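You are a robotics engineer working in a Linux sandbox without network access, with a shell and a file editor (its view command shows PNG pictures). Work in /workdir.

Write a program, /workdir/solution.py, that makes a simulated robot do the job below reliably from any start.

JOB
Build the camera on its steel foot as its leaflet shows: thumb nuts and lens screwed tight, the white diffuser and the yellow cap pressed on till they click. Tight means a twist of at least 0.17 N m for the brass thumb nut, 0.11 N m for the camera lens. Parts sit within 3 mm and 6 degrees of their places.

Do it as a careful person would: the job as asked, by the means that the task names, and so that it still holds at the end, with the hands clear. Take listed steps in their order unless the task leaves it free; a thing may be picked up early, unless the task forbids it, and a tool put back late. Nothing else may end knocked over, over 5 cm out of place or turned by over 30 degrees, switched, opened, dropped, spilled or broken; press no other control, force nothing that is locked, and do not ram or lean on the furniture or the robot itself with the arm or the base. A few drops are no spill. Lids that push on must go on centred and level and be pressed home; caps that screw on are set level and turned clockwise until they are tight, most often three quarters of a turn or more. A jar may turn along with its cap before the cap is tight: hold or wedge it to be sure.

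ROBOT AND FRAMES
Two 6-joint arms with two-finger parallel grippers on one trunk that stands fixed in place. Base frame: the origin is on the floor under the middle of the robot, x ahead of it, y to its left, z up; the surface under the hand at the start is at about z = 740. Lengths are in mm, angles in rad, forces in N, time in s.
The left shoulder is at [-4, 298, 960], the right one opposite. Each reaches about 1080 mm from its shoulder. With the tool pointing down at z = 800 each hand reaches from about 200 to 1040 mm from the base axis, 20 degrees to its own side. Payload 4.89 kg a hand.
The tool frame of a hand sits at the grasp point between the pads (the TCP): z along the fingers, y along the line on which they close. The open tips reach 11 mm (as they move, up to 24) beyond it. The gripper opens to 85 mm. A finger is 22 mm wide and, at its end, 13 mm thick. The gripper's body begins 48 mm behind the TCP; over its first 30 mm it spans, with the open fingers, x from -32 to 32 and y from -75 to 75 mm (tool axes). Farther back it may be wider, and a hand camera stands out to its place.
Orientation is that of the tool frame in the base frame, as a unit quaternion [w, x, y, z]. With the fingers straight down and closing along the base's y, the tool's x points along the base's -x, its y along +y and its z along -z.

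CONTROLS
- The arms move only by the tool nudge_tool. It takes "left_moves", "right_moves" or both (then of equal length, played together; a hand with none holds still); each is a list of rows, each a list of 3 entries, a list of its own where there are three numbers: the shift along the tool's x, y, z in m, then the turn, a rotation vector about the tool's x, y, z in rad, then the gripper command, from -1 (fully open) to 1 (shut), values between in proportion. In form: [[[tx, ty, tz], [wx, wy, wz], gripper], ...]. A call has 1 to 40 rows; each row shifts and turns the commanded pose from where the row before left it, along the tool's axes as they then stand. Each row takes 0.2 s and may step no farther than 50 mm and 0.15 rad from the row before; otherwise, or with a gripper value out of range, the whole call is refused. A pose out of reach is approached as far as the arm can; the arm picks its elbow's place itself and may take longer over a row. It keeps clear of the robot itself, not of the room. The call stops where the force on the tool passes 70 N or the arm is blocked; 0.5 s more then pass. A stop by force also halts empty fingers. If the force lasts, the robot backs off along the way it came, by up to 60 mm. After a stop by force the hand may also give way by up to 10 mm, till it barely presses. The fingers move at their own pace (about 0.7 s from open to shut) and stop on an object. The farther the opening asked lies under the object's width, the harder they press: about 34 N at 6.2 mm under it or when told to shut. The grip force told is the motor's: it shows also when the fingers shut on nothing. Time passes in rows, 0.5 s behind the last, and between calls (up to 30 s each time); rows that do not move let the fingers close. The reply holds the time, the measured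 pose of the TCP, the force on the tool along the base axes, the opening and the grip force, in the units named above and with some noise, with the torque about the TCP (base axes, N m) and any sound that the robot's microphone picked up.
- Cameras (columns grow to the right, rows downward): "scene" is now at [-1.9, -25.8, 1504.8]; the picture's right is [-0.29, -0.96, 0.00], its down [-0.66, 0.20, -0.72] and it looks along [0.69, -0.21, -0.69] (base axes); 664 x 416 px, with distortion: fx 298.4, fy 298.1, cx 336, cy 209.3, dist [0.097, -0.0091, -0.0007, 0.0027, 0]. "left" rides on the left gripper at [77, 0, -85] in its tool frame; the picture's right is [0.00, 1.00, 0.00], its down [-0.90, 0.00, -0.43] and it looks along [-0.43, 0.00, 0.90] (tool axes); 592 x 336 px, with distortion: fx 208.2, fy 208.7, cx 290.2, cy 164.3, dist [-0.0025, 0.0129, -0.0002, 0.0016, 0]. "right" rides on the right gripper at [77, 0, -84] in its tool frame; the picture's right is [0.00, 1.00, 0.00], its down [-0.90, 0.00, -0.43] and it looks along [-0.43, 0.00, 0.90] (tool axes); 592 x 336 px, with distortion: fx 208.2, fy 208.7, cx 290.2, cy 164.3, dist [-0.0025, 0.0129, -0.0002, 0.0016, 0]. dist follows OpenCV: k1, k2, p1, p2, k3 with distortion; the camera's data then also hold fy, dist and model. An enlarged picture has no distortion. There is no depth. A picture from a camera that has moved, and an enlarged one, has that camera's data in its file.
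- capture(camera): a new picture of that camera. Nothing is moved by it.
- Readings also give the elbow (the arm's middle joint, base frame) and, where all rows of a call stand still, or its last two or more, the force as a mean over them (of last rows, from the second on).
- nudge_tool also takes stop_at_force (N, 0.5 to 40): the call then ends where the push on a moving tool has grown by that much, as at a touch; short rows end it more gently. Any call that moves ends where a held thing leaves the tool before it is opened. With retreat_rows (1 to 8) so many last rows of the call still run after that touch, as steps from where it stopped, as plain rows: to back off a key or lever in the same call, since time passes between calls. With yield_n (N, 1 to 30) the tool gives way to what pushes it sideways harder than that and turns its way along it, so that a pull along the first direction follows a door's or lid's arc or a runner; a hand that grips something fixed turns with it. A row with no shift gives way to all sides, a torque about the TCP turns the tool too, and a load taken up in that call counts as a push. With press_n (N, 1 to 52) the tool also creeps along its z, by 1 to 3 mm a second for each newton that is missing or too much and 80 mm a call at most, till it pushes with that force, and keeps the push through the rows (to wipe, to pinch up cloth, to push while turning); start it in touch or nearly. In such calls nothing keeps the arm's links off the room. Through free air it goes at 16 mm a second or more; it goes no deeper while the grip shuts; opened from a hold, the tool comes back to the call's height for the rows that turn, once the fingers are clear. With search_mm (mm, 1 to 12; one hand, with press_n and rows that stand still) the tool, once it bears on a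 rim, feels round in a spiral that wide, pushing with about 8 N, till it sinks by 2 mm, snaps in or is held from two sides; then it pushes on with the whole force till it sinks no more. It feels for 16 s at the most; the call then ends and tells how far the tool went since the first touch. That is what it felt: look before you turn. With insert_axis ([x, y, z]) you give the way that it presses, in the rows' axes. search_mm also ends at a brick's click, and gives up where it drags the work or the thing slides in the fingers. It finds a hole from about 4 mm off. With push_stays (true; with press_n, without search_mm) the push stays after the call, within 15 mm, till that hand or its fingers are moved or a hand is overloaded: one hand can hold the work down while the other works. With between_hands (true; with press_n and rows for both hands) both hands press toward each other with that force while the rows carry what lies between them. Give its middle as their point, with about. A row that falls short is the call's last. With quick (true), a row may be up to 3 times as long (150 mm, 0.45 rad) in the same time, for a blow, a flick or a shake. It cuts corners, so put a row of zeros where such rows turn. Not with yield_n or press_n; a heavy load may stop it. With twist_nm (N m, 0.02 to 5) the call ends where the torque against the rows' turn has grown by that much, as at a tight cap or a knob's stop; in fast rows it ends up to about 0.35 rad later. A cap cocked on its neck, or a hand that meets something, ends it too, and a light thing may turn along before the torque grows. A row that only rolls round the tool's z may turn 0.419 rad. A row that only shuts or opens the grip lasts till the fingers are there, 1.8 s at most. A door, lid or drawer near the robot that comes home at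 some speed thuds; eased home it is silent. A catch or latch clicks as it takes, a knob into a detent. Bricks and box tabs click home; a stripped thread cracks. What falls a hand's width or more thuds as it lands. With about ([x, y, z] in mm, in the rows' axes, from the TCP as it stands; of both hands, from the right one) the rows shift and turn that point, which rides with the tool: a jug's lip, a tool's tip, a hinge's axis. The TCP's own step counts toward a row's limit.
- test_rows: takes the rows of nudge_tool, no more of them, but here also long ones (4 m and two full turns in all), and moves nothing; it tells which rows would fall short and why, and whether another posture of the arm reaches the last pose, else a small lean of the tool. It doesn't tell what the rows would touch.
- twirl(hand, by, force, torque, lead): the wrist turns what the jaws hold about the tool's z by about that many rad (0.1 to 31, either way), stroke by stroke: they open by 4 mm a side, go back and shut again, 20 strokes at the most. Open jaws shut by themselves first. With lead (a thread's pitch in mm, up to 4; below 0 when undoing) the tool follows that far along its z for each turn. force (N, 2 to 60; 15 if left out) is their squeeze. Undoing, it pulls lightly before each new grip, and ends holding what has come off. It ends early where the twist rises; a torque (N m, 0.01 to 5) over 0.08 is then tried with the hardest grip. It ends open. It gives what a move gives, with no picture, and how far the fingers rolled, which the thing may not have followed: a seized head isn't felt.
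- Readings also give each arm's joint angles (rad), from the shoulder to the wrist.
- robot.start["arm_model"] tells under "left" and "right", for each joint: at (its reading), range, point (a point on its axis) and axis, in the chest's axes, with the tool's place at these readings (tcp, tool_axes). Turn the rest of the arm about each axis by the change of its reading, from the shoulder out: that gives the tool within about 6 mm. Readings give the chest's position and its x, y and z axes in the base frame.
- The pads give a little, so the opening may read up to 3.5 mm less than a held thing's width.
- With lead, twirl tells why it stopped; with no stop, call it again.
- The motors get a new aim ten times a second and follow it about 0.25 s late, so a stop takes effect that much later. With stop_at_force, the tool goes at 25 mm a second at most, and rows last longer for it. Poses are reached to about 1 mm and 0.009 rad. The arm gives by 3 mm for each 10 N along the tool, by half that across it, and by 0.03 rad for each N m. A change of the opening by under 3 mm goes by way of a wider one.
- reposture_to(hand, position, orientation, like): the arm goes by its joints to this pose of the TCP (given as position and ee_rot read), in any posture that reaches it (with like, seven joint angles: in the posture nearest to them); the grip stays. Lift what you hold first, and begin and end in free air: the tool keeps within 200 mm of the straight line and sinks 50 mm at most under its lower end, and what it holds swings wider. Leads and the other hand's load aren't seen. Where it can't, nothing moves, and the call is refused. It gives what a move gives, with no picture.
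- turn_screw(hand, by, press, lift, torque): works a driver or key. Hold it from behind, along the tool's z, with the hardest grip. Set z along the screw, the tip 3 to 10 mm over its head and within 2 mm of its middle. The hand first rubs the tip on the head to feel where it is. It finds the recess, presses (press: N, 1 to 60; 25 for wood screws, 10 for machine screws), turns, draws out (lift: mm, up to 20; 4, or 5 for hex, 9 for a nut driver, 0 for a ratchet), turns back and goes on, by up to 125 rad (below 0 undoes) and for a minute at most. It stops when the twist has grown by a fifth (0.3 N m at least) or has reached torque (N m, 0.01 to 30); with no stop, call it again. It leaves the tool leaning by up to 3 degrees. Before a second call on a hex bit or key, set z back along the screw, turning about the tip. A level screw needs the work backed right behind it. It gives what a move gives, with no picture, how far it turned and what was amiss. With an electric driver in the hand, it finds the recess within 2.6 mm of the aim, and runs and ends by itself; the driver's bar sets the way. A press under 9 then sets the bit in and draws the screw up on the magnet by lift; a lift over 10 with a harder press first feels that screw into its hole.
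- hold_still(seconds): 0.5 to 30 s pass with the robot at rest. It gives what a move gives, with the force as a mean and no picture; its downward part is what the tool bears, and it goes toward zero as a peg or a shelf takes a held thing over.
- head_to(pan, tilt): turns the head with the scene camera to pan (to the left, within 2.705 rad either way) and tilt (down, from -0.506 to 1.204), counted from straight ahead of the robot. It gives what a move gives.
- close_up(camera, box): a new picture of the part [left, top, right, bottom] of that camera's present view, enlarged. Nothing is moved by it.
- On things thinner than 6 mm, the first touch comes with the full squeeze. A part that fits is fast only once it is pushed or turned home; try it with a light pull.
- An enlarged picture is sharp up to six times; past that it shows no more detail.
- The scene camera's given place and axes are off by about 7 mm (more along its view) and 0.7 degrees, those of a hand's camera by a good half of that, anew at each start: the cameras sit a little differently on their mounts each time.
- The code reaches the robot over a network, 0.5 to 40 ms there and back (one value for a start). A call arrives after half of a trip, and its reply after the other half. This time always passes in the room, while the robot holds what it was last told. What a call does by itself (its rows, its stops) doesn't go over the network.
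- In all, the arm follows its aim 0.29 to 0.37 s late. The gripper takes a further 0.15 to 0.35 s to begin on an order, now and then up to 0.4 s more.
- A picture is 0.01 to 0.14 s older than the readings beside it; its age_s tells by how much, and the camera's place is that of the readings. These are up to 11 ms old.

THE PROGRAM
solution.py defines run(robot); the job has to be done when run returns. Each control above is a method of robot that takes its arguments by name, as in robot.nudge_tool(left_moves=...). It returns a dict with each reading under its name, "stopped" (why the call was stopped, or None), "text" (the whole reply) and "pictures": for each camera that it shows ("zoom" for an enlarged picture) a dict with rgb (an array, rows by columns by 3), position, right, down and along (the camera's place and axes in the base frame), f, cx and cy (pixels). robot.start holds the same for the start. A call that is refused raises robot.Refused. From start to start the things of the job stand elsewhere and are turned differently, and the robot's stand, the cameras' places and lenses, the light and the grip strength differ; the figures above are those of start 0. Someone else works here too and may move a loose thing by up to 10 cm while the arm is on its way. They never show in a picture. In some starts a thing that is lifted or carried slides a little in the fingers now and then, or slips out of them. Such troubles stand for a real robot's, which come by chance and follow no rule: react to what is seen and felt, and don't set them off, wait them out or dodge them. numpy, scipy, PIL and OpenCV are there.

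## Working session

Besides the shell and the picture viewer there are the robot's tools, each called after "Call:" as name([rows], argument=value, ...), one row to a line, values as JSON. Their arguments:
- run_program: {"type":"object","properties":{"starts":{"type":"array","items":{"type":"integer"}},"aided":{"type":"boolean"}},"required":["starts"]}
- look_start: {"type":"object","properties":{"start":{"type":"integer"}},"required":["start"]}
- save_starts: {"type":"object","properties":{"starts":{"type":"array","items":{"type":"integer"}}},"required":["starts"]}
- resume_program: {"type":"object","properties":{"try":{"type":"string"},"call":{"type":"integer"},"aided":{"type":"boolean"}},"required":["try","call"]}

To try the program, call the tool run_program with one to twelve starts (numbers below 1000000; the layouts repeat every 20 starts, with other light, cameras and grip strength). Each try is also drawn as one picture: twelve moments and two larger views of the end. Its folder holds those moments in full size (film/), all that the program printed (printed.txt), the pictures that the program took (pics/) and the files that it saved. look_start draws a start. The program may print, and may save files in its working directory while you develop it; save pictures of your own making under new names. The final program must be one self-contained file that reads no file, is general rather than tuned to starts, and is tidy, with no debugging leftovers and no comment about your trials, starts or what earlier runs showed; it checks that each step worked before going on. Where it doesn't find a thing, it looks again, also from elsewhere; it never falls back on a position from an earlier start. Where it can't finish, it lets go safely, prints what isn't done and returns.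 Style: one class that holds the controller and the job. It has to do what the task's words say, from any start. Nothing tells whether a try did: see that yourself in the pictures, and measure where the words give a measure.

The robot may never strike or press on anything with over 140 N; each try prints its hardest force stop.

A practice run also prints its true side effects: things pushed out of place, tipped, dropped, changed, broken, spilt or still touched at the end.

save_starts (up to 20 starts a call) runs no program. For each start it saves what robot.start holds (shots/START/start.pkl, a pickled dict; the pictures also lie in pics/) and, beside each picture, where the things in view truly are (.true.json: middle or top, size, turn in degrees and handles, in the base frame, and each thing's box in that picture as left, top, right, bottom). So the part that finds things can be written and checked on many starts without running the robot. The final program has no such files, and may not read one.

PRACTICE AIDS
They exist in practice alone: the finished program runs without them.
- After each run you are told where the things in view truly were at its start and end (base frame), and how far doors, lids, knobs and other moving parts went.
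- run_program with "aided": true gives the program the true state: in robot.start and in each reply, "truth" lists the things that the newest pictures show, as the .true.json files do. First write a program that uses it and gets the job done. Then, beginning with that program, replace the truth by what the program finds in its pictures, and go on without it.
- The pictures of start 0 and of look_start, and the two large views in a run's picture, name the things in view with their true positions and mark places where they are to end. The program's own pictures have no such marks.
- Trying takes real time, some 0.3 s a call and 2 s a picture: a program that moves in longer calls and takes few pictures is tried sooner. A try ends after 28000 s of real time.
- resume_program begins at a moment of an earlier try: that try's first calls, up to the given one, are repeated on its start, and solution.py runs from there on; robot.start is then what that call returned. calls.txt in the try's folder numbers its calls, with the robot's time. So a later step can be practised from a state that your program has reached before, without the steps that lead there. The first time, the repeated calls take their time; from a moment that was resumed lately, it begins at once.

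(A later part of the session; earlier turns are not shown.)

```bash
cd /workdir && cat src/b_control.py
```

```text
class CameraBuilder:
    """Drives one arm with its hand camera, and builds the camera with it."""

    def __init__(self, robot):
        self.robot = robot
        self.reading = robot.start
        self.bay = None
        self.items = []
        self.foot = self.load = None
        self.surveyed = False
        self.camera_fix = np.eye(4)
        self.done = []
        self.use_hand('left')

    # ------------------------------------------------------------ the arm

    def use_hand(self, hand):
        self.hand = hand
        self.aim, self.doubt = self.tool, 0.3
        self.opening = FULL_OPENING
        model = self.robot.start['arm_model'][hand]
        joints, left = np.array(model['point']), np.array(model['axis'][1])

        def in_plane(a, b):
            return np.linalg.norm(np.cross(joints[a] - joints[b], left))

        self.arm = Record(base=joints[0] + self.robot.start['chest position'],
                          offset=(joints[5] - joints[0]) @ left, upper=in_plane(3, 1),
                          fore=in_plane(4, 3), wrist=np.hypot(*(joints[6] - joints[5])[:2]),
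                          tool=joints[5, 2] - model['tcp'][2])

    @property
    def tool(self):
        w, x, y, z = self.reading[self.hand + '_ee_rot']
        return pose_at(self.reading[self.hand + '_position'], Rotation.from_quat([x, y, z, w]).as_rotvec())

    @property
    def gap(self):
        """The measured opening of the fingers."""
        return self.reading[self.hand + '_opening']

    def send(self, poses, opening=None, **options):
        """Steps the commanded pose through `poses`; returns why the arm stopped, or None."""
        if opening is not None:
            self.opening = float(np.clip(opening, 0, FULL_OPENING))
        rows, length = [], 0.0
        for pose in poses:
            step = between(self.aim, pose)
            rows.append([(step[:3, 3] / 1000).round(7).tolist(), turn_of(step).round(7).tolist(),
                         1 - 2 * self.opening / FULL_OPENING])
            self.aim, length = pose, length + np.linalg.norm(step[:3, 3])
        for first in range(0, len(rows), 40):
            self.reading = self.robot.nudge_tool(**{self.hand + '_moves': rows[first:first + 40]}, **options)
            if self.reading['stopped']:
                break
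        self.doubt += 0.1 + (0.004 * length) ** 2
        self.track(bool(self.reading['stopped'] or options))
        return self.reading['stopped']

    def track(self, lost):
        """Draws the idea of the commanded pose toward the measured one."""
        error = between(self.aim, self.tool)
        if lost or np.linalg.norm(error[:3, 3]) > 5:
            self.aim, self.doubt = self.tool, 0.3
        else:
            share = self.doubt / (self.doubt + 0.3)
            self.aim = self.aim @ pose_at(share * error[:3, 3], 0.4 * turn_of(error))
            self.doubt *= 1 - share

    def line_to(self, pose, step=35.0):
        way, turn = pose[:3, 3] - self.aim[:3, 3], turn_of(between(self.aim, pose))
        count = int(max(np.linalg.norm(way) / step, np.linalg.norm(turn) / 0.14)) + 1
        return [pose_at(way * share) @ self.aim @ pose_at(turn=turn * share)
                for share in np.arange(1, count + 1) / count]

    def move(self, pose, step=35.0, **options):
        return self.send(self.line_to(pose, step), **options)

    def rise(self, height, step=20.0):
        return self.move(pose_at([0, 0, height]) @ self.aim, step)

    def set_fingers(self, opening):
        self.send([self.aim], opening)

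    def settle(self, pose, within=0.35, tries=6):
        """Goes to a pose and corrects the arm's small misses across the vertical."""
        for _ in range(tries):
            self.move(pose)
            miss = self.tool[:3, 3] - pose[:3, 3]
            if np.hypot(*miss[:2]) < within and abs(miss[2]) < 2 * within + 0.1 \
                    and np.linalg.norm(turn_of(between(pose, self.tool))) < 0.008:
                break

    def arm_balls(self, stances):
        """Balls that fill the arm at each stance, and how well it reaches there."""
        arm, axes = self.arm, stance_axes(stances)
        third = stances[:, :3] - arm.tool * axes[..., 2]
        x, y = (third - arm.base)[:, :2].T
        bearing = np.arctan2(y, x) - np.arcsin(np.clip(arm.offset / np.hypot(x, y), -1, 1))
        ahead = np.c_[np.cos(bearing), np.sin(bearing), 0 * bearing]
        left = np.cross([0, 0, 1], ahead)
        link = np.cross(axes[..., 2], left)
        link /= np.linalg.norm(link, axis=1, keepdims=True)
        second = third - arm.wrist * link
        first = second - arm.offset * left
        out, up = ((first - arm.base) * ahead).sum(1), first[:, 2] - arm.base[2]
        span = np.hypot(out, up)
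        slope = np.arctan2(up, out) + np.arccos(np.clip(
            (arm.upper ** 2 + span ** 2 - arm.fore ** 2) / (2 * arm.upper * span), -1, 1))
        elbow = arm.base + arm.upper * (ahead * np.cos(slope)[:, None] + np.outer(np.sin(slope), [0, 0, 1]))
        roll = np.arctan2((axes[..., 1] * link).sum(1), -(axes[..., 0] * link).sum(1))
        centres = [third, second, first, elbow] + [first + s * (elbow - first) for s in (0.2, 0.4, 0.6, 0.8)]
        reach = np.minimum.reduce([arm.upper + arm.fore - 5 - span, span - 200, 400 * (2.97 - abs(roll))])
        return np.stack(centres, 1), np.array([68, 68, 75, 92, 52, 52, 52, 60.0]), reach, bearing

    def clearance(self, stances, opening, skip=(), load=None):
        """The least room at each stance between arm, hand and load and all else (or the reach left)."""
        stances = np.atleast_2d(stances)
        balls = gripper_balls(opening)
        bulky = balls[:, 3] > 10
        if load is not None:
            rims = apply(load.pose, skin_of(load.item.part))
            balls = np.vstack([balls, np.c_[rims, np.full(len(rims), 4.0)]])
            bulky = np.r_[bulky, np.zeros(len(rims), bool)]
        centres, radii, reach, _ = self.arm_balls(stances)
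        centres = np.concatenate(
            [stances[:, None, :3] + balls[:, :3] @ stance_axes(stances).swapaxes(1, 2), centres], 1)
        bulky, radii = np.r_[bulky, np.ones(len(radii), bool)], np.r_[balls[:, 3], radii]
        local = unapply(self.bay, centres)
        u, v, z = np.moveaxis(local, -1, 0)
        leaflet = (LEAFLET_U + LEAFLET_SLOPE * z - u) / np.hypot(1, LEAFLET_SLOPE)
        gaps = np.minimum.reduce([WALL_V - v, leaflet, np.where(bulky, z, np.inf)]
                                 + [gap_to(solid, local) for solid in FURNITURE + [UNSEEN] * (not self.surveyed)])
        low = z - radii < 170
        for item in self.items:
            if not any(item is other for other in skip) and (load is None or item is not load.item):
                near = low & (np.hypot(*np.moveaxis(centres[..., :2] - item.pose[:2, 3], -1, 0))
                              < item.part.radius + radii + 40)
                points = unapply(item.pose, centres[near])
                gaps[near] = np.minimum.reduce([gaps[near]] + [gap_to(s, points) for s in item.part.solids])
        return np.minimum((gaps - radii).min(1), reach + 10 * (reach > 0))

    def unwound(self, stance):
        """The stance with its heading counted as the wrist can reach it."""
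        bearing = self.arm_balls(stance[None])[3][0]
        return np.r_[stance[:3], bearing + wrap(stance[3] - bearing), stance[4]]

    def route(self, goal, skip=()):
        """The lowest clear way to a stance, up, across and down; None if there is none."""
        start, goal = self.unwound(stance_of(self.aim)), self.unwound(goal)
        opening = self.gap if self.load else self.opening
        ends = self.clearance(np.array([start, goal]), opening, skip, self.load)
        hubs = [apply(self.bay, np.array([u, v, 0.0]))[:2] for u, v in ((120, 200), (0, 150), (-120, 100))]
        best, best_room = None, -3.0
        for hub in [None] + hubs:
            for height in max(start[2], goal[2]) + np.array([0, 15, 30, 50, 75, 110]):
                corners = [start, np.r_[start[:2], height, start[3:]], np.r_[goal[:2], height, goal[3:]], goal]
                if hub is not None:
                    corners[2:2] = [np.r_[hub, height, start[3:]], np.r_[hub, height, start[3], 0],
                                    np.r_[hub, height, goal[3], 0], np.r_[hub, height, goal[3:]]]
                path = stances_along(corners, 12.0, 0.08)
                ramps = [end + 0.3 * np.linalg.norm((path - at) * [1, 1, 0, 100, 100], axis=1) - 1
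                         for end, at in zip(ends, (start, goal))]
                room = (self.clearance(path, opening, skip, self.load)
                        - np.minimum.reduce(ramps + [np.full(len(path), 10.0)])).min()
                if room >= 0:
                    return corners
                if room > best_room:
                    best, best_room = corners, room
        return best

    def travel(self, goal, opening=None, skip=()):
        """Goes to a stance along a clear way; tells whether it got there."""
        if opening is not None and opening < self.opening - 1:
            self.set_fingers(opening)
        corners = self.route(goal, skip)
        if corners is None:
            return False
        stopped = self.send([stance_pose(stance) for stance in stances_along(corners, 36.0, 0.13)[1:]])
        if opening is not None and opening > self.opening + 1 and not stopped:
            self.set_fingers(opening)
        return not stopped and np.linalg.norm(self.tool[:3, 3] - goal[:3]) < 8

    def draw_back(self):
        """Pulls the hand up and back toward its own shoulder, out of the other's way."""
        out = (self.tool[:3, 3] - self.arm.base)[:2]
        place = self.arm.base[:2] + out * min(1.0, 380 / np.linalg.norm(out))
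        self.move(pose_at(np.r_[place, TABLE + 360] - self.tool[:3, 3]) @ self.tool, 45)

    # ------------------------------------------------------------ looking

    def view_of(self, picture):
        """A view from the hand's camera, placed by the tool's reading and the calibration."""
        view = make_view(picture)
        view.tool = self.tool
        view.tool[:3, :3] = view.pose[:3, :3] @ CAMERA_AXES.T
        view.told[:3, 3] = apply(view.tool, CAMERA_PLACE)
        view.pose = view.told @ self.camera_fix
        view.hand = [(gripper_solids(self.gap), view.tool, 1.0)]
        return view

    def picture(self, points, margin=8.0):
        """An enlarged picture from the hand's camera that takes in the given points."""
        lens = self.robot.start['pictures'][self.hand]
        mount = pose_at(CAMERA_PLACE)
        mount[:3, :3] = CAMERA_AXES
        whole = Record(pose=self.tool @ mount @ self.camera_fix, f=lens['f'],
                       centre=np.array([lens['cx'], lens['cy']]))
        size = np.array(lens['rgb'].shape[1::-1])
        pixels = np.clip(project(whole, points), 0, size)
        border = margin * whole.f / np.linalg.norm(points.mean(0) - whole.pose[:3, 3])
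        half = size / 2 * np.clip(((np.ptp(pixels, axis=0) + 2 * border) / size).max(), 1 / 6, 0.9)
        middle = np.clip((pixels.min(0) + pixels.max(0)) / 2, half, size - half)
        window = np.r_[middle - half, middle + half].round().astype(int).tolist()
        return self.view_of(self.robot.close_up(camera=self.hand, box=window)['pictures']['zoom'])

    def look_from(self, point, distance, heading, slant=0.25):
        """Puts the camera where it looks down on a point, as near to the heading as it can."""
        grid = np.meshgrid(heading + np.linspace(-np.pi, np.pi, 24, endpoint=False),
                           [-0.6, -0.4, -0.2, 0, 0.2, 0.4, 0.6], [1, 1.2, 1.45])
        headings, leans, farther = (g.ravel() for g in grid)
        stances = np.c_[np.zeros((len(leans), 3)), headings, leans]
        sights = CAMERA_PLACE + np.outer(distance * farther, [-np.sin(slant), 0, np.cos(slant)])
        stances[:, :3] = point - np.einsum('nij,nj->ni', stance_axes(stances), sights)
        cost = 0.4 * abs(headings - heading) + 1.5 * abs(leans) + abs(leans + slant) + 2 * farther
        cost[self.clearance(stances, self.gap, load=self.load) < 14] = np.inf
        return any(self.travel(stances[i]) for i in np.argsort(cost)[:4] if cost[i] < np.inf)

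    def bodies(self, but=()):
        """The known things that may hide others."""
        return [(item.part.solids, item.pose, 0.5) for item in self.items
                if not any(item is other for other in but) and not (self.load and item is self.load.item)]

    def near_bodies(self, item, pose=None):
        pose = item.pose if pose is None else pose
        return [body for body in self.bodies([item]) if np.linalg.norm(body[1][:2, 3] - pose[:2, 3]) < 150]

    def find_bay(self):
        """Finds the kit's bay, takes the nearer arm for the job and clears the other away."""
        pictures, views = self.robot.start['pictures'], []
        for hand in ('left', 'right'):
            self.use_hand(hand)
            views.append(self.view_of(pictures[hand]))
        self.bay = find_tape(views)
        for hand in ('right', 'left'):
            if self.bay is None:
                self.use_hand(hand)
                self.draw_back()
                views.append(self.view_of(self.robot.capture(camera=hand)['pictures'][hand]))
                views.append(make_view(self.robot.capture(camera='scene')['pictures']['scene']))
                self.bay = find_tape(views[:-1]) if find_tape(views[:-1]) is not None else find_tape(views)
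        if self.bay is None:
            raise RuntimeError("the kit's place on the bench was not found")
        middle, distances = apply(self.bay, np.array([120.0, 230.0, 0.0])), {}
        for hand in ('left', 'right'):
            self.use_hand(hand)
            distances[hand] = np.linalg.norm(middle - self.arm.base)
        self.use_hand(max(distances, key=distances.get))
        self.draw_back()
        self.use_hand(min(distances, key=distances.get))

    def scan(self, turn):
        """Pictures of the whole bay, each from another side."""
        for index, (u, v) in enumerate([(80, 30), (300, 30), (300, 215), (300, 395), (90, 395), (90, 215)]):
            point = apply(self.bay, np.array([u, v, 0.0]))
            heading = yaw_of(self.bay) + turn + (-1.6, -0.4, 1.0, 0.3, 1.7, 2.8)[index]
            if self.look_from(point, 300, heading):
                yield self.picture(point + hull_points([tube(150, 0, 0)]), 0)

    def sightings(self, views, part):
        """Places where a part shows in the views, the surest first, as (score, pose)."""
        found = []
        for view in views:
            found += search_foot(view, self.bay, self.bodies(self.of_kind(FOOT))) if part is FOOT \
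                else search_part(view, part, self.bay)
        found.sort(key=lambda result: -result[0])
        places = []
        for score, pose in found:
            if all(np.linalg.norm(pose[:3, 3] - other[:3, 3]) > 12 + part.radius for _, other in places):
                same = [s for s, other in found if np.linalg.norm(pose[:3, 3] - other[:3, 3]) < 16]
                places.append((score + 0.15 * sum(same[1:3]), pose))
        return sorted((place for place in places if place[0] > 0.36), key=lambda place: -place[0])

    def of_kind(self, part):
        return [item for item in self.items if item.part is part]

    def is_free(self, part, pose, but=None):
        """Whether no other known thing stands at a place."""
        return all(gap_to(item.part.solids[0], unapply(item.pose, pose[:3, 3] + [0, 0, 1])) > 0.4 * part.width
                   for item in self.items if item is not but)

    def take_stock(self, views):
        """Enters the parts that the views show; tells whether all are there."""
        self.items = []
        for parts in (KINDS[1:], KINDS[:1]):
            found = [(score, part, pose) for part in parts for score, pose in self.sightings(views, part)]
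            for _, part, pose in sorted(found, key=lambda result: -result[0]):
                if len(self.of_kind(part)) < part.count and self.is_free(part, pose):
                    self.items.append(Record(part=part, pose=pose, placed=False))
        return len(self.items) == sum(part.count for part in KINDS)

    def calibrate(self, views, reach):
        """Fits the camera's true seat on the hand, along with all parts, to views from many sides."""
        items = [item for item in self.items if item.part is not FOOT]
        pairs = [(view, i) for view in views for i, item in enumerate(items)
                 if in_picture(view, project(view, item.pose[:3, 3]), 0)]
        seen = {}
        for index, near in enumerate(np.geomspace(reach, 0.7, 12)):
            matrix = np.diag(np.r_[[0.04] * 3, [5e3] * 3, np.tile([0.01, 0.01, 20], len(items))])
            vector = np.zeros(len(matrix))
            vector[:6] = -matrix[:6, :6] @ np.r_[self.camera_fix[:3, 3], turn_of(self.camera_fix)]
            for number, (view, i) in enumerate(pairs):
                item = items[i]
                if index in (0, 6):
                    seen[number] = edges_seen(view, item.part, item.pose, self.near_bodies(item))
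                terms = edge_terms(view, item.part, item.pose, near, seen[number])
                if terms and (index < 8 or support(terms) > 0.5):
                    slopes = np.c_[terms.camera, terms.part[:, :2], terms.part[:, 5] * bool(item.part.grips)]
                    where = np.r_[0:6, 6 + 3 * i:9 + 3 * i]
                    weighted = slopes.T * trust(terms, near)
                    matrix[np.ix_(where, where)] += weighted @ slopes
                    vector[where] += weighted @ terms.off
            step = np.linalg.solve(matrix, vector)
            self.camera_fix = self.camera_fix @ pose_at(step[:3], step[3:6])
            for item, (x, y, yaw) in zip(items, step[6:].reshape(-1, 3)):
                item.pose = item.pose @ pose_at([x, y, 0], [0, 0, yaw])
            for view in views:
                view.pose = view.told @ self.camera_fix

    def roughly_calibrate(self, views):
        """A first fit of the camera's seat, from where the brightly coloured parts show in each view."""
        rows, offsets = [np.zeros((1, 6))], [0.0]
        for part in (PROCESSOR, SENSOR, HOUSING, NUT, FILTER, FOCUS, CAP):
            found = [(view, pose[:3, 3] + [0, 0, part.height / 2])
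                     for view in views for score, pose in colour_patches(view, part, self.bay)
                     if score > 0.6 and in_picture(view, project(view, apply(pose, hull_points(part.solids)))).all()]
            while found:
                same = [np.linalg.norm(place - found[0][1]) < 32 for _, place in found]
                slopes, places = [], []
                for view, place in compress(found, same):
                    ray, axes = place - view.pose[:3, 3], view.pose[:3, :3]
                    slopes.append(np.c_[np.eye(2), -ray[:2] / ray[2]] @ np.c_[axes, np.cross(axes.T, ray).T])
                    places.append(place[:2])
                rows.append(np.vstack(np.array(slopes) - np.mean(slopes, axis=0)))
                offsets.append((np.mean(places, axis=0) - np.array(places)).ravel())
                found = list(compress(found, np.logical_not(same)))
        rows, offsets, step = np.vstack(rows), np.hstack(offsets), np.zeros(6)
        for scale in (8, 3, 1.5):
            weighted = rows.T / (1 + ((rows @ step - offsets) / scale) ** 2)
            step = np.linalg.solve(weighted @ rows + np.diag([0.04] * 3 + [1e4] * 3), weighted @ offsets)
        self.camera_fix = self.camera_fix @ pose_at(step[:3], step[3:])
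        for view in views:
            view.pose = view.told @ self.camera_fix

    def survey(self):
        """Finds all parts, and calibrates the hand's camera on them."""
        views = []
        for turn in (0.0, 1.3, -1.3):
            views += self.scan(turn)
            self.roughly_calibrate(views)
            if self.take_stock(views):
                break
        else:
            missing = [part.name for part in KINDS if len(self.of_kind(part)) < part.count]
            raise RuntimeError('not found on the bench: ' + ', '.join(missing))
        self.calibrate(views, 3.0)
        self.surveyed = True
        middle = apply(self.bay, np.array([100.0, 150.0, 0.0]))
        crisp = [item for item in self.items if item.part in (PROCESSOR, SENSOR, FOCUS, DIFFUSER, CAP, NUT)]
        target = min(crisp, key=lambda item: np.linalg.norm(item.pose[:3, 3] - middle))
        for turn, slant in ((2.1, 0.55), (0.0, 0.2), (-2.1, 0.5)):
            if self.look_from(target.pose[:3, 3], 165, yaw_of(self.bay) + turn, slant):
                views.append(self.picture(apply(target.pose, hull_points(target.part.solids)), 14))
        self.calibrate(views, 1.8)
        bay = find_tape(views)
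        if bay is not None and np.linalg.norm(bay[:3, 3] - self.bay[:3, 3]) < 40:
            self.bay = bay
        self.foot = self.of_kind(FOOT)[0]
        self.foot.placed = True
        self.foot.pose, _ = fit_edges(views, FOOT, self.foot.pose, lying_spread(FOOT), 3, self.bodies([self.foot]))
```

```bash
cd /workdir && cat src/c_job.py; cat mk.sh; cat dev/hook.py; cat dev/r_job.py
```

```text
    # ------------------------------------------------------------ keeping track of loose parts

    def loose(self, part):
        return [item for item in self.of_kind(part)
                if not item.placed and not (self.load and item is self.load.item)]

    def notice(self, view):
        """Enters the loose parts that a view shows in new places; returns all that it shows."""
        shown = []
        for part in KINDS[1:]:
            for score, pose in search_part(view, part, self.bay) if self.loose(part) else []:
                others = [item for item in self.loose(part) if not any(item is seen for seen in shown)]
                if not others:
                    break
                item = min(others, key=lambda item: np.linalg.norm(item.pose[:3, 3] - pose[:3, 3]))
                if np.linalg.norm(item.pose[:3, 3] - pose[:3, 3]) < 5 and score > 0.3:
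                    shown.append(item)
                elif score > 0.45 and self.is_free(part, pose, item):
                    item.pose = pose
                    shown.append(item)
        return shown

    def views_round(self, point):
        for turn in (0.0, 1.6):
            if self.look_from(point, 290, stance_of(self.aim)[3] + turn):
                yield self.picture(point + hull_points([tube(150, 0, 0)]), 0)

    def locate(self, item):
        """Looks for a part that is not where it was: round about, then all over the bay."""
        for view in chain(self.views_round(item.pose[:3, 3]), self.scan(0.6), self.scan(-1.0)):
            if any(item is seen for seen in self.notice(view)):
                return
        raise RuntimeError(f'the {item.part.name} is lost')

    def close_view(self, part, pose, margin=8.0):
        return self.picture(apply(pose, hull_points(part.solids)), margin)

    def measure(self, item, views, reach=3.0):
        """Refines a standing part's pose on close pictures; tells whether they show it."""
        others = self.near_bodies(item)
        pose = snap(views[0], item.part, item.pose, reach, others)
        pose, share = fit_edges(views, item.part, pose, lying_spread(item.part), 1.2, others)
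        if share > 0.4:
            item.pose = pose
        return share > 0.4

    # ------------------------------------------------------------ picking

    def grasps(self, part, pose, leans):
        """Stances in which the fingers close on a standing part."""
        turns = part.grips or np.linspace(-np.pi, np.pi, 36, endpoint=False)
        headings, leans = (g.ravel() for g in np.meshgrid(yaw_of(pose) + np.array(turns), leans))
        stances = np.c_[np.zeros((len(leans), 3)), headings, leans]
        corner = np.clip(25 * leans, -7, 7)
        touch = np.c_[corner, 0 * corner, np.full(len(leans), tip_depth(part.width))]
        stances[:, :3] = pose[:3, 3] - np.einsum('nij,nj->ni', stance_axes(stances), touch)
        stances[:, 2] += part.tip + (11 - abs(corner)) * abs(np.sin(leans))
        return stances

    def room_above(self, stances, opening, height, skip=()):
        """The least clearance on the way straight down to each stance."""
        return np.minimum.reduce([self.clearance(stances + [0, 0, z, 0, 0], opening, skip)
                                  for z in np.linspace(0, height, 5)])

    def choose_grasp(self, item, direct):
        """The best stance for taking a part: upright, in one of the `direct` grips, if it can be."""
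        part = item.part
        stances = self.grasps(part, item.pose, LEANS)
        room = self.room_above(stances, wide_for(part), HOVER - part.tip, [item])
        fits = [not part.grips or any(abs(wrap(heading - yaw_of(item.pose) - turn)) < 0.1 for turn in direct)
                for heading in stances[:, 3]]
        upright = fits & (stances[:, 4] == 0)
        cost = (0.1 * abs(wrap(stances[:, 3] - stance_of(self.aim)[3])) + 4 * abs(stances[:, 4])
                + 2.0 * ~upright + 0.25 * np.maximum(12 - room, 0))
        cost[room < 1] = np.inf
        if cost.min() == np.inf:
            raise RuntimeError(f'the hand has no room at the {part.name}')
        return stances[cost.argmin()], upright[cost.argmin()]

    def lower(self, depth, step, force=6.0):
        """Goes straight down by `depth` or till a touch; tells whether it touched."""
        return bool(self.move(pose_at([0, 0, -depth]) @ self.aim, step, stop_at_force=force))

    def holds(self):
        return -5.0 < self.gap - self.load.item.part.width < 2.5

    def take(self, item):
        """Picks up a loose part; tells whether the grasp is fit for building."""
        part = item.part
        for _ in range(8):
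            stance, direct = self.choose_grasp(item, ENDWAYS)
            if not self.travel(stance + [0, 0, HOVER - part.tip, 0, 0], wide_for(part)):
                self.rise(30)
                continue
            before = item.pose
            self.notice(self.picture(item.pose[:3, 3] + hull_points([tube(95, 0, 0)]), 0))
            if not self.measure(item, [self.close_view(part, item.pose)]):
                self.locate(item)
                continue
            stances = self.grasps(part, item.pose, [stance[4]])
            stance[:3] = stances[abs(wrap(stances[:, 3] - stance[3])).argmin(), :3]
            stance[3] = stances[abs(wrap(stances[:, 3] - stance[3])).argmin(), 3]
            if np.linalg.norm(item.pose[:3, 3] - before[:3, 3]) > 8 \
                    or self.room_above(stance[None], wide_for(part), HOVER - part.tip, [item])[0] < 0:
                continue
            if self.grip(item, stance):
                return direct
            self.set_fingers(wide_for(part))
            self.rise(HOVER - part.tip - (self.aim[2, 3] - stance[2]))
        raise RuntimeError(f'the {part.name} could not be picked up')

    def grip(self, item, stance):
        """Goes down round a part from above and shuts the fingers; tells whether they hold it."""
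        part = item.part
        self.move(stance_pose(stance + [0, 0, part.height - part.tip + 10, 0, 0]), 12)
        if self.move(stance_pose(stance), 3, stop_at_force=5):
            return False
        self.settle(stance_pose(stance), 0.6, 3)
        self.set_fingers(0)
        pose = between(self.tool, item.pose)
        pose[1, 3] = 0
        if part.grips:
            turn = (yaw_of(item.pose) - stance_of(self.tool)[3] + np.pi / 4) % (np.pi / 2) - np.pi / 4
            pose = pose @ pose_at(turn=[0, 0, -turn])
        self.load = Record(item=item, pose=pose)
        if not self.holds():
            self.load = None
        return self.load is not None

    @property
    def held_pose(self):
        return self.tool @ self.load.pose

    def let_go(self, height):
        """Opens the fingers a little and draws them up, till the TCP is `height` over the table."""
        item = self.load.item
        item.pose, self.load = upright(self.held_pose), None
        self.aim = self.tool
        self.set_fingers(item.part.width + 9)
        self.rise(TABLE + height - self.aim[2, 3], 10)

    def holding_stances(self, pose, turns):
        """Stances that put the load at a pose, turned about its axis by each of `turns`."""
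        return np.array([stance_of(pose @ pose_at(turn=[0, 0, turn]) @ np.linalg.inv(self.load.pose))
                         for turn in turns])

    def set_aside(self):
        """Stands the load on a free spot where the upright hand can take it."""
        item, start = self.load.item, self.held_pose
        part, choices = item.part, []
        spots = level_grid(self.bay, np.arange(55.0, 350, 25), np.arange(30.0, 400, 25), 0).reshape(-1, 3)
        for spot in sorted(spots, key=lambda spot: np.linalg.norm(spot - start[:3, 3])):
            free = min(gap_to(other.part.solids[0], unapply(other.pose, spot + [0, 0, 1]))
                       for other in self.items if other is not item) - part.radius
            if free > 10 and len(choices) < 25:
                turns = np.linspace(-np.pi, np.pi, 18, endpoint=False)
                stances = self.holding_stances(pose_at(spot), turns)
                room = self.room_above(stances, wide_for(part), 60)
                for index in np.flatnonzero(room > 6):
                    again = self.grasps(part, pose_at(spot, [0, 0, turns[index]]), [0.0])
                    again = again[::2] if len(again) == 4 else again[::3]
                    least = min(room[index], self.room_above(again, wide_for(part), HOVER).max(), 2 * free, 25)
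                    choices.append((0.02 * np.linalg.norm(spot - start[:3, 3]) - least, stances[index]))
                    choices = sorted(choices, key=lambda choice: choice[0])[:24]
            if choices and choices[0][0] < -18:
                break
        if not choices:
            raise RuntimeError(f'there is no free spot for the {part.name}')
        stance = choices[0][1]
        self.carry(stance + [0, 0, 12, 0, 0])
        self.lower(24, 1.0, 3)
        self.let_go(HOVER + 25)

    def carry(self, stance):
        if not (self.travel(stance) and self.holds()):
            raise RuntimeError('carry failed')

    # ------------------------------------------------------------ building

    def seat_of(self, step):
        """The pose that a step's part is to have."""
        pose = self.of_kind(step.on)[0].pose @ pose_at([step.x, 0, 0])
        return pose_at([*pose[:2, 3], TABLE + step.seat], [0, 0, yaw_of(self.foot.pose)])

    def top(self):
        """How high the camera stands so far."""
        return max(item.pose[2, 3] + item.part.height for item in self.items if item.placed) - TABLE

    def choose_turn(self, step):
        """How to turn the load on its seat so that the hand has most room."""
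        part = step.part
        turns = np.array(ENDWAYS) if part.grips else np.linspace(-np.pi, np.pi, 36, endpoint=False)
        stances = self.holding_stances(self.seat_of(step), turns)
        stacked = [item for item in self.items if item.placed]
        height = self.top() + 15 - step.seat
        far = self.room_above(stances, part.width + 9, height, stacked)
        near = self.room_above(stances, part.width + 9, height)
        cost = 0.3 * abs(wrap(stances[:, 3] - stance_of(self.aim)[3])) - np.minimum(near, 8) - 0.3 * np.minimum(far, 25)
        return turns[cost.argmin()]

    def check_load(self, view):
        """Measures how the load sits in the fingers."""
        load = self.load
        pose, share = fit_edges([view], load.item.part, view.tool @ load.pose,
                                np.array([1, 1, 1, 0.03, 0.03, 0.03 * bool(load.item.part.grips)]), 2.0)
        return between(view.tool @ load.pose, pose), share

    def ease(self):
        """Gives way to the side push on the load."""
        push = np.array(self.reading[self.hand + '_force'][:2])
        if np.linalg.norm(push) > 2.5:
            self.move(pose_at([*(0.05 * push), 0]) @ self.tool)

    def put(self, step):
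        """Carries the load over its seat and lowers it till it rests."""
        part, turn = step.part, self.choose_turn(step)
        stance = self.holding_stances(self.seat_of(step), [turn])[0]
        self.carry(stance + [0, 0, self.top() + 12 - step.seat, 0, 0])
        self.check_load(self.close_view(part, self.held_pose, 14))
        goal = self.seat_of(step) @ pose_at(turn=[0, 0, turn]) @ np.linalg.inv(self.load.pose)
        self.settle(pose_at([0, 0, self.top() + 2 - step.seat]) @ goal)
        if self.top() - step.entry > 5:
            self.lower(self.top() - step.entry, 3)
            self.settle(pose_at([0, 0, step.entry + 2 - step.seat]) @ goal)
        touched = self.lower(6, 0.7)
        if not touched and step.entry - step.seat > 10:
            touched = self.lower(self.held_pose[2, 3] - TABLE - step.seat - 4, 3)
        if not touched:
            self.lower(self.held_pose[2, 3] - TABLE - step.seat + 8, 0.7)
        for force in (8, 12):
            if self.held_pose[2, 3] - TABLE - step.seat > 0.8:
                self.lower(self.held_pose[2, 3] - TABLE - step.seat + 8, 0.5, force)
        return self.held_pose[2, 3] - TABLE - step.seat

    def inspect(self, item):
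        view = self.close_view(item.part, item.pose, 14)
        return self.measure(item, [view])

    def view_foot(self):
        views = []
        for turn in (0.9, 2.6, -1.6):
            if self.look_from(self.foot.pose[:3, 3] + [0, 0, 35], 175, yaw_of(self.foot.pose) + turn, 0.45):
                views.append(self.close_view(FOOT, self.foot.pose, 4))
        return self.measure(self.foot, views)

    def do(self, step):
        item = self.loose(step.part)[0]
        while not self.take(item):
            self.set_aside()
        self.put(step)
        self.finish(step)
        item.placed = True
        self.let_go(self.top() + 40)
        self.inspect(item)

    def twist_holds(self, torque):
        """Shuts the fingers and turns on in small steps; tells whether the twist gets to `torque`."""
        self.set_fingers(0)
        twists = []
        for _ in range(14):
            self.send([self.aim @ pose_at(turn=[0, 0, 0.02])])
            twists.append(self.reading[self.hand + '_wrist_torque'][2])
            if min(twists[-2:]) > torque and len(twists) > 1:
                return True
        return False

    def screw(self, step):
        """Turns the part in the fingers down its thread till it is tight."""
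        item, seat = self.load.item, self.seat_of(step)
        height = self.held_pose[2, 3] - seat[2, 3]
        for _ in range(7):
            self.reading = self.robot.twirl(hand=self.hand, by=14.0, force=15, torque=1.5 * step.torque, lead=PITCH)
            print(self.reading['text'].split('head pan')[1][22:].replace('\n', '|'), self.tool[:3, 3], [(t['foot_top_z'], t['tilt']) for t in self.robot.truth if TRUE.get(t['name']) is step.part])
            stopped, self.aim, self.opening = self.reading['stopped'], self.tool, self.gap
            height = max(height - self.reading['fingers rolled'] * PITCH / (2 * np.pi), 0)
            stance = self.grasps(step.part, pose_at([0, 0, height]) @ seat, [0.0])[0]
            self.settle(stance_pose(np.r_[stance[:3], stance_of(self.aim)[3], 0]), 0.5, 3)
            if stopped and self.twist_holds(1.35 * step.torque):
                self.load.pose = between(self.tool, seat)
                return True
        return False

    def press(self, step):
        for force in (10, 18, 26, 34, 42):
            self.send([self.aim] * 8, press_n=force)
            print(force, self.reading['text'].split('head pan')[1][22:].replace('\n', '|'), self.held_pose[:3, 3], self.reading[self.hand + '_force'], [(t['foot_top_z'], t['tilt']) for t in self.robot.truth if TRUE.get(t['name']) is step.part], list(self.reading)[-5:])
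            if 'click' in self.reading['text']:
                break
        self.rise(force * 0.3)

    def finish(self, step):
        if step.torque:
            self.screw(step)
        if step.click:
            self.press(step)
#!/bin/bash
cd /workdir; cat src/a_model.py src/b_control.py $( [ -f src/c_job.py ] && echo src/c_job.py ) > tmp/core.py
cat tmp/core.py dev/hook.py > tmp/devcore.py
if [ "$1" = final ]; then cat tmp/core.py src/d_run.py > solution.py; else cat tmp/devcore.py $1 > solution.py; fi
python3 -c "import ast;ast.parse(open('/workdir/solution.py').read())"


# ---- development hooks
import pickle, time, traceback, sys
np.set_printoptions(precision=2, suppress=True, linewidth=170)
TRUE = dict(zip(['camera foot','processor board','brass spacer','sensor board','camera housing','brass thumb nut','colour filter','camera lens','focus ring','light ring','diffuser ring','dust cap'], KINDS))
class Spy:
    def __init__(s, robot):
        s._r = robot; s.start = robot.start; s.Refused = getattr(robot, 'Refused', Exception); s.truth = robot.start.get('truth'); s.n = 0; s.calls = []
    def __getattr__(s, name):
        f = getattr(s._r, name)
        def call(**k):
            r = f(**k); s.n += 1
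            if r.get('truth'): s.truth = r['truth']
            s.calls.append((s.n, name, k, {a: b for a, b in r.items() if a not in ('pictures', 'truth')}))
            return r
        return call
class Dev(CameraBuilder):
    pics = None
    def __init__(self, robot):
        super().__init__(Spy(robot))
    def view_of(self, picture):
        if self.pics is None: self.pics = []
        view = super().view_of(picture)
        view.index = len(self.pics)
        self.pics.append(dict(pic=picture, hand=self.hand, reading={k: v for k, v in self.reading.items() if k.startswith(self.hand)}, fix=self.camera_fix, tag='c%d %s' % (self.robot.n, sys._getframe(2).f_code.co_name), bay=self.bay,
                              items=[(KINDS.index(i.part) if i.part in KINDS else -1, i.pose, i.placed) for i in self.items], truth=self.robot.truth,
                              load=self.load and (KINDS.index(self.load.item.part), self.load.pose)))
        return view
    def dump(self):
        pickle.dump(self.pics, open('log.pkl', 'wb'))
        pickle.dump(self.robot.calls, open('calls.pkl', 'wb'))
def fmt(x):
    if isinstance(x, Record):
        if hasattr(x, 'solids'): return x.name
        if hasattr(x, 'entry'): return 'step:' + x.part.name
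        if hasattr(x, 'placed'): return '%s@%s' % (x.part.name, fmt(x.pose))
        if hasattr(x, 'rgb'): return 'v%d' % x.index
        return 'rec'
    if isinstance(x, np.ndarray) and x.shape == (4, 4): return '<%.2f %.2f %.2f|%.3f %.3f %.3f>' % (*x[:3, 3], *turn_of(x))
    if isinstance(x, (list, tuple)): return '[' + ','.join(fmt(y) for y in x) + ']'
    if isinstance(x, float): return '%.2f' % x
    return str(x)
TRACE = []
def trace(name, state=False):
    if not hasattr(CameraBuilder, name): return
    f = getattr(CameraBuilder, name)
    def g(self, *a, **k):
        head = '%s(%s)' % (name, ','.join([fmt(x) for x in a] + ['%s=%s' % (n, fmt(x)) for n, x in k.items()]))
        r = f(self, *a, **k)
        line = 'c%d %s -> %s' % (self.robot.n, head, fmt(r))
        if name == 'measure': line += ' now ' + fmt(a[0].pose)
        if state:
            R = self.reading; h = self.hand
            line += ' | F%s T%s gap %.1f' % (R[h + '_force'], R[h + '_wrist_torque'], self.gap)
            if self.load: line += ' held ' + fmt(self.held_pose[:3, 3] - [0, 0, TABLE])
            if R['stopped']: line += ' STOP ' + str(R['stopped'])[:150]
        TRACE.append(line); return r
    setattr(Dev, name, g)
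for n in 'measure check_load locate set_aside put screw'.split(): trace(n)
for n in 'lower grip twist_holds'.split(): trace(n, True)
_fit = fit_edges
def fit_edges(*a, **k):
    r = _fit(*a, **k)
    if sys._getframe(1).f_code.co_name in ('measure',): TRACE.append('   share %.2f' % r[1])
    return r
def checkpoint(b, tag):
    d = {k: v for k, v in b.__dict__.items() if k not in ('robot', 'pics', 'points')}
    b.__dict__.setdefault('points', []).append((b.robot.n, b.reading['time_s'], tag, pickle.dumps((d, b.robot.start))))
    TRACE.append('== c%d t%.0f %s' % (b.robot.n, b.reading['time_s'], tag))
def restore(robot, path):
    pts = pickle.load(open(path + '/points.pkl', 'rb'))
    n, t, tag, blob = min(pts, key=lambda p: abs(p[1] - robot.start['time_s']))
    d, start = pickle.loads(blob)
    b = Dev.__new__(Dev); b.robot = Spy(robot); b.robot.start = start; b.robot.n = n; b.__dict__.update(d)
    b.points = [p for p in pts if p[0] < n]
    for i in b.items: i.part = [k for k in KINDS if k.name == i.part.name][0]
    return b, tag
def finish_dev(b):
    b.dump(); pickle.dump(b.__dict__.get('points'), open('points.pkl', 'wb')); open('trace.txt', 'w').write('\n'.join(TRACE) + '\n')
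RESUME = '/workdir/runs/010_start13'
LAST = 13
def run(robot):
    if robot.start['time_s'] > 1: b, first = restore(robot, RESUME)
    else: b, first = Dev(robot), None
    try:
        if first is None:
            b.find_bay(); b.survey(); b.view_foot(); first = 0
            TRACE.append('fix %s bay %s' % (fmt(b.camera_fix), fmt(b.bay)))
        for i in range(first, LAST):
            checkpoint(b, i); b.do(STEPS[i])
        checkpoint(b, LAST)
    except Exception:
        traceback.print_exc(file=sys.stdout)
    finish_dev(b)
```

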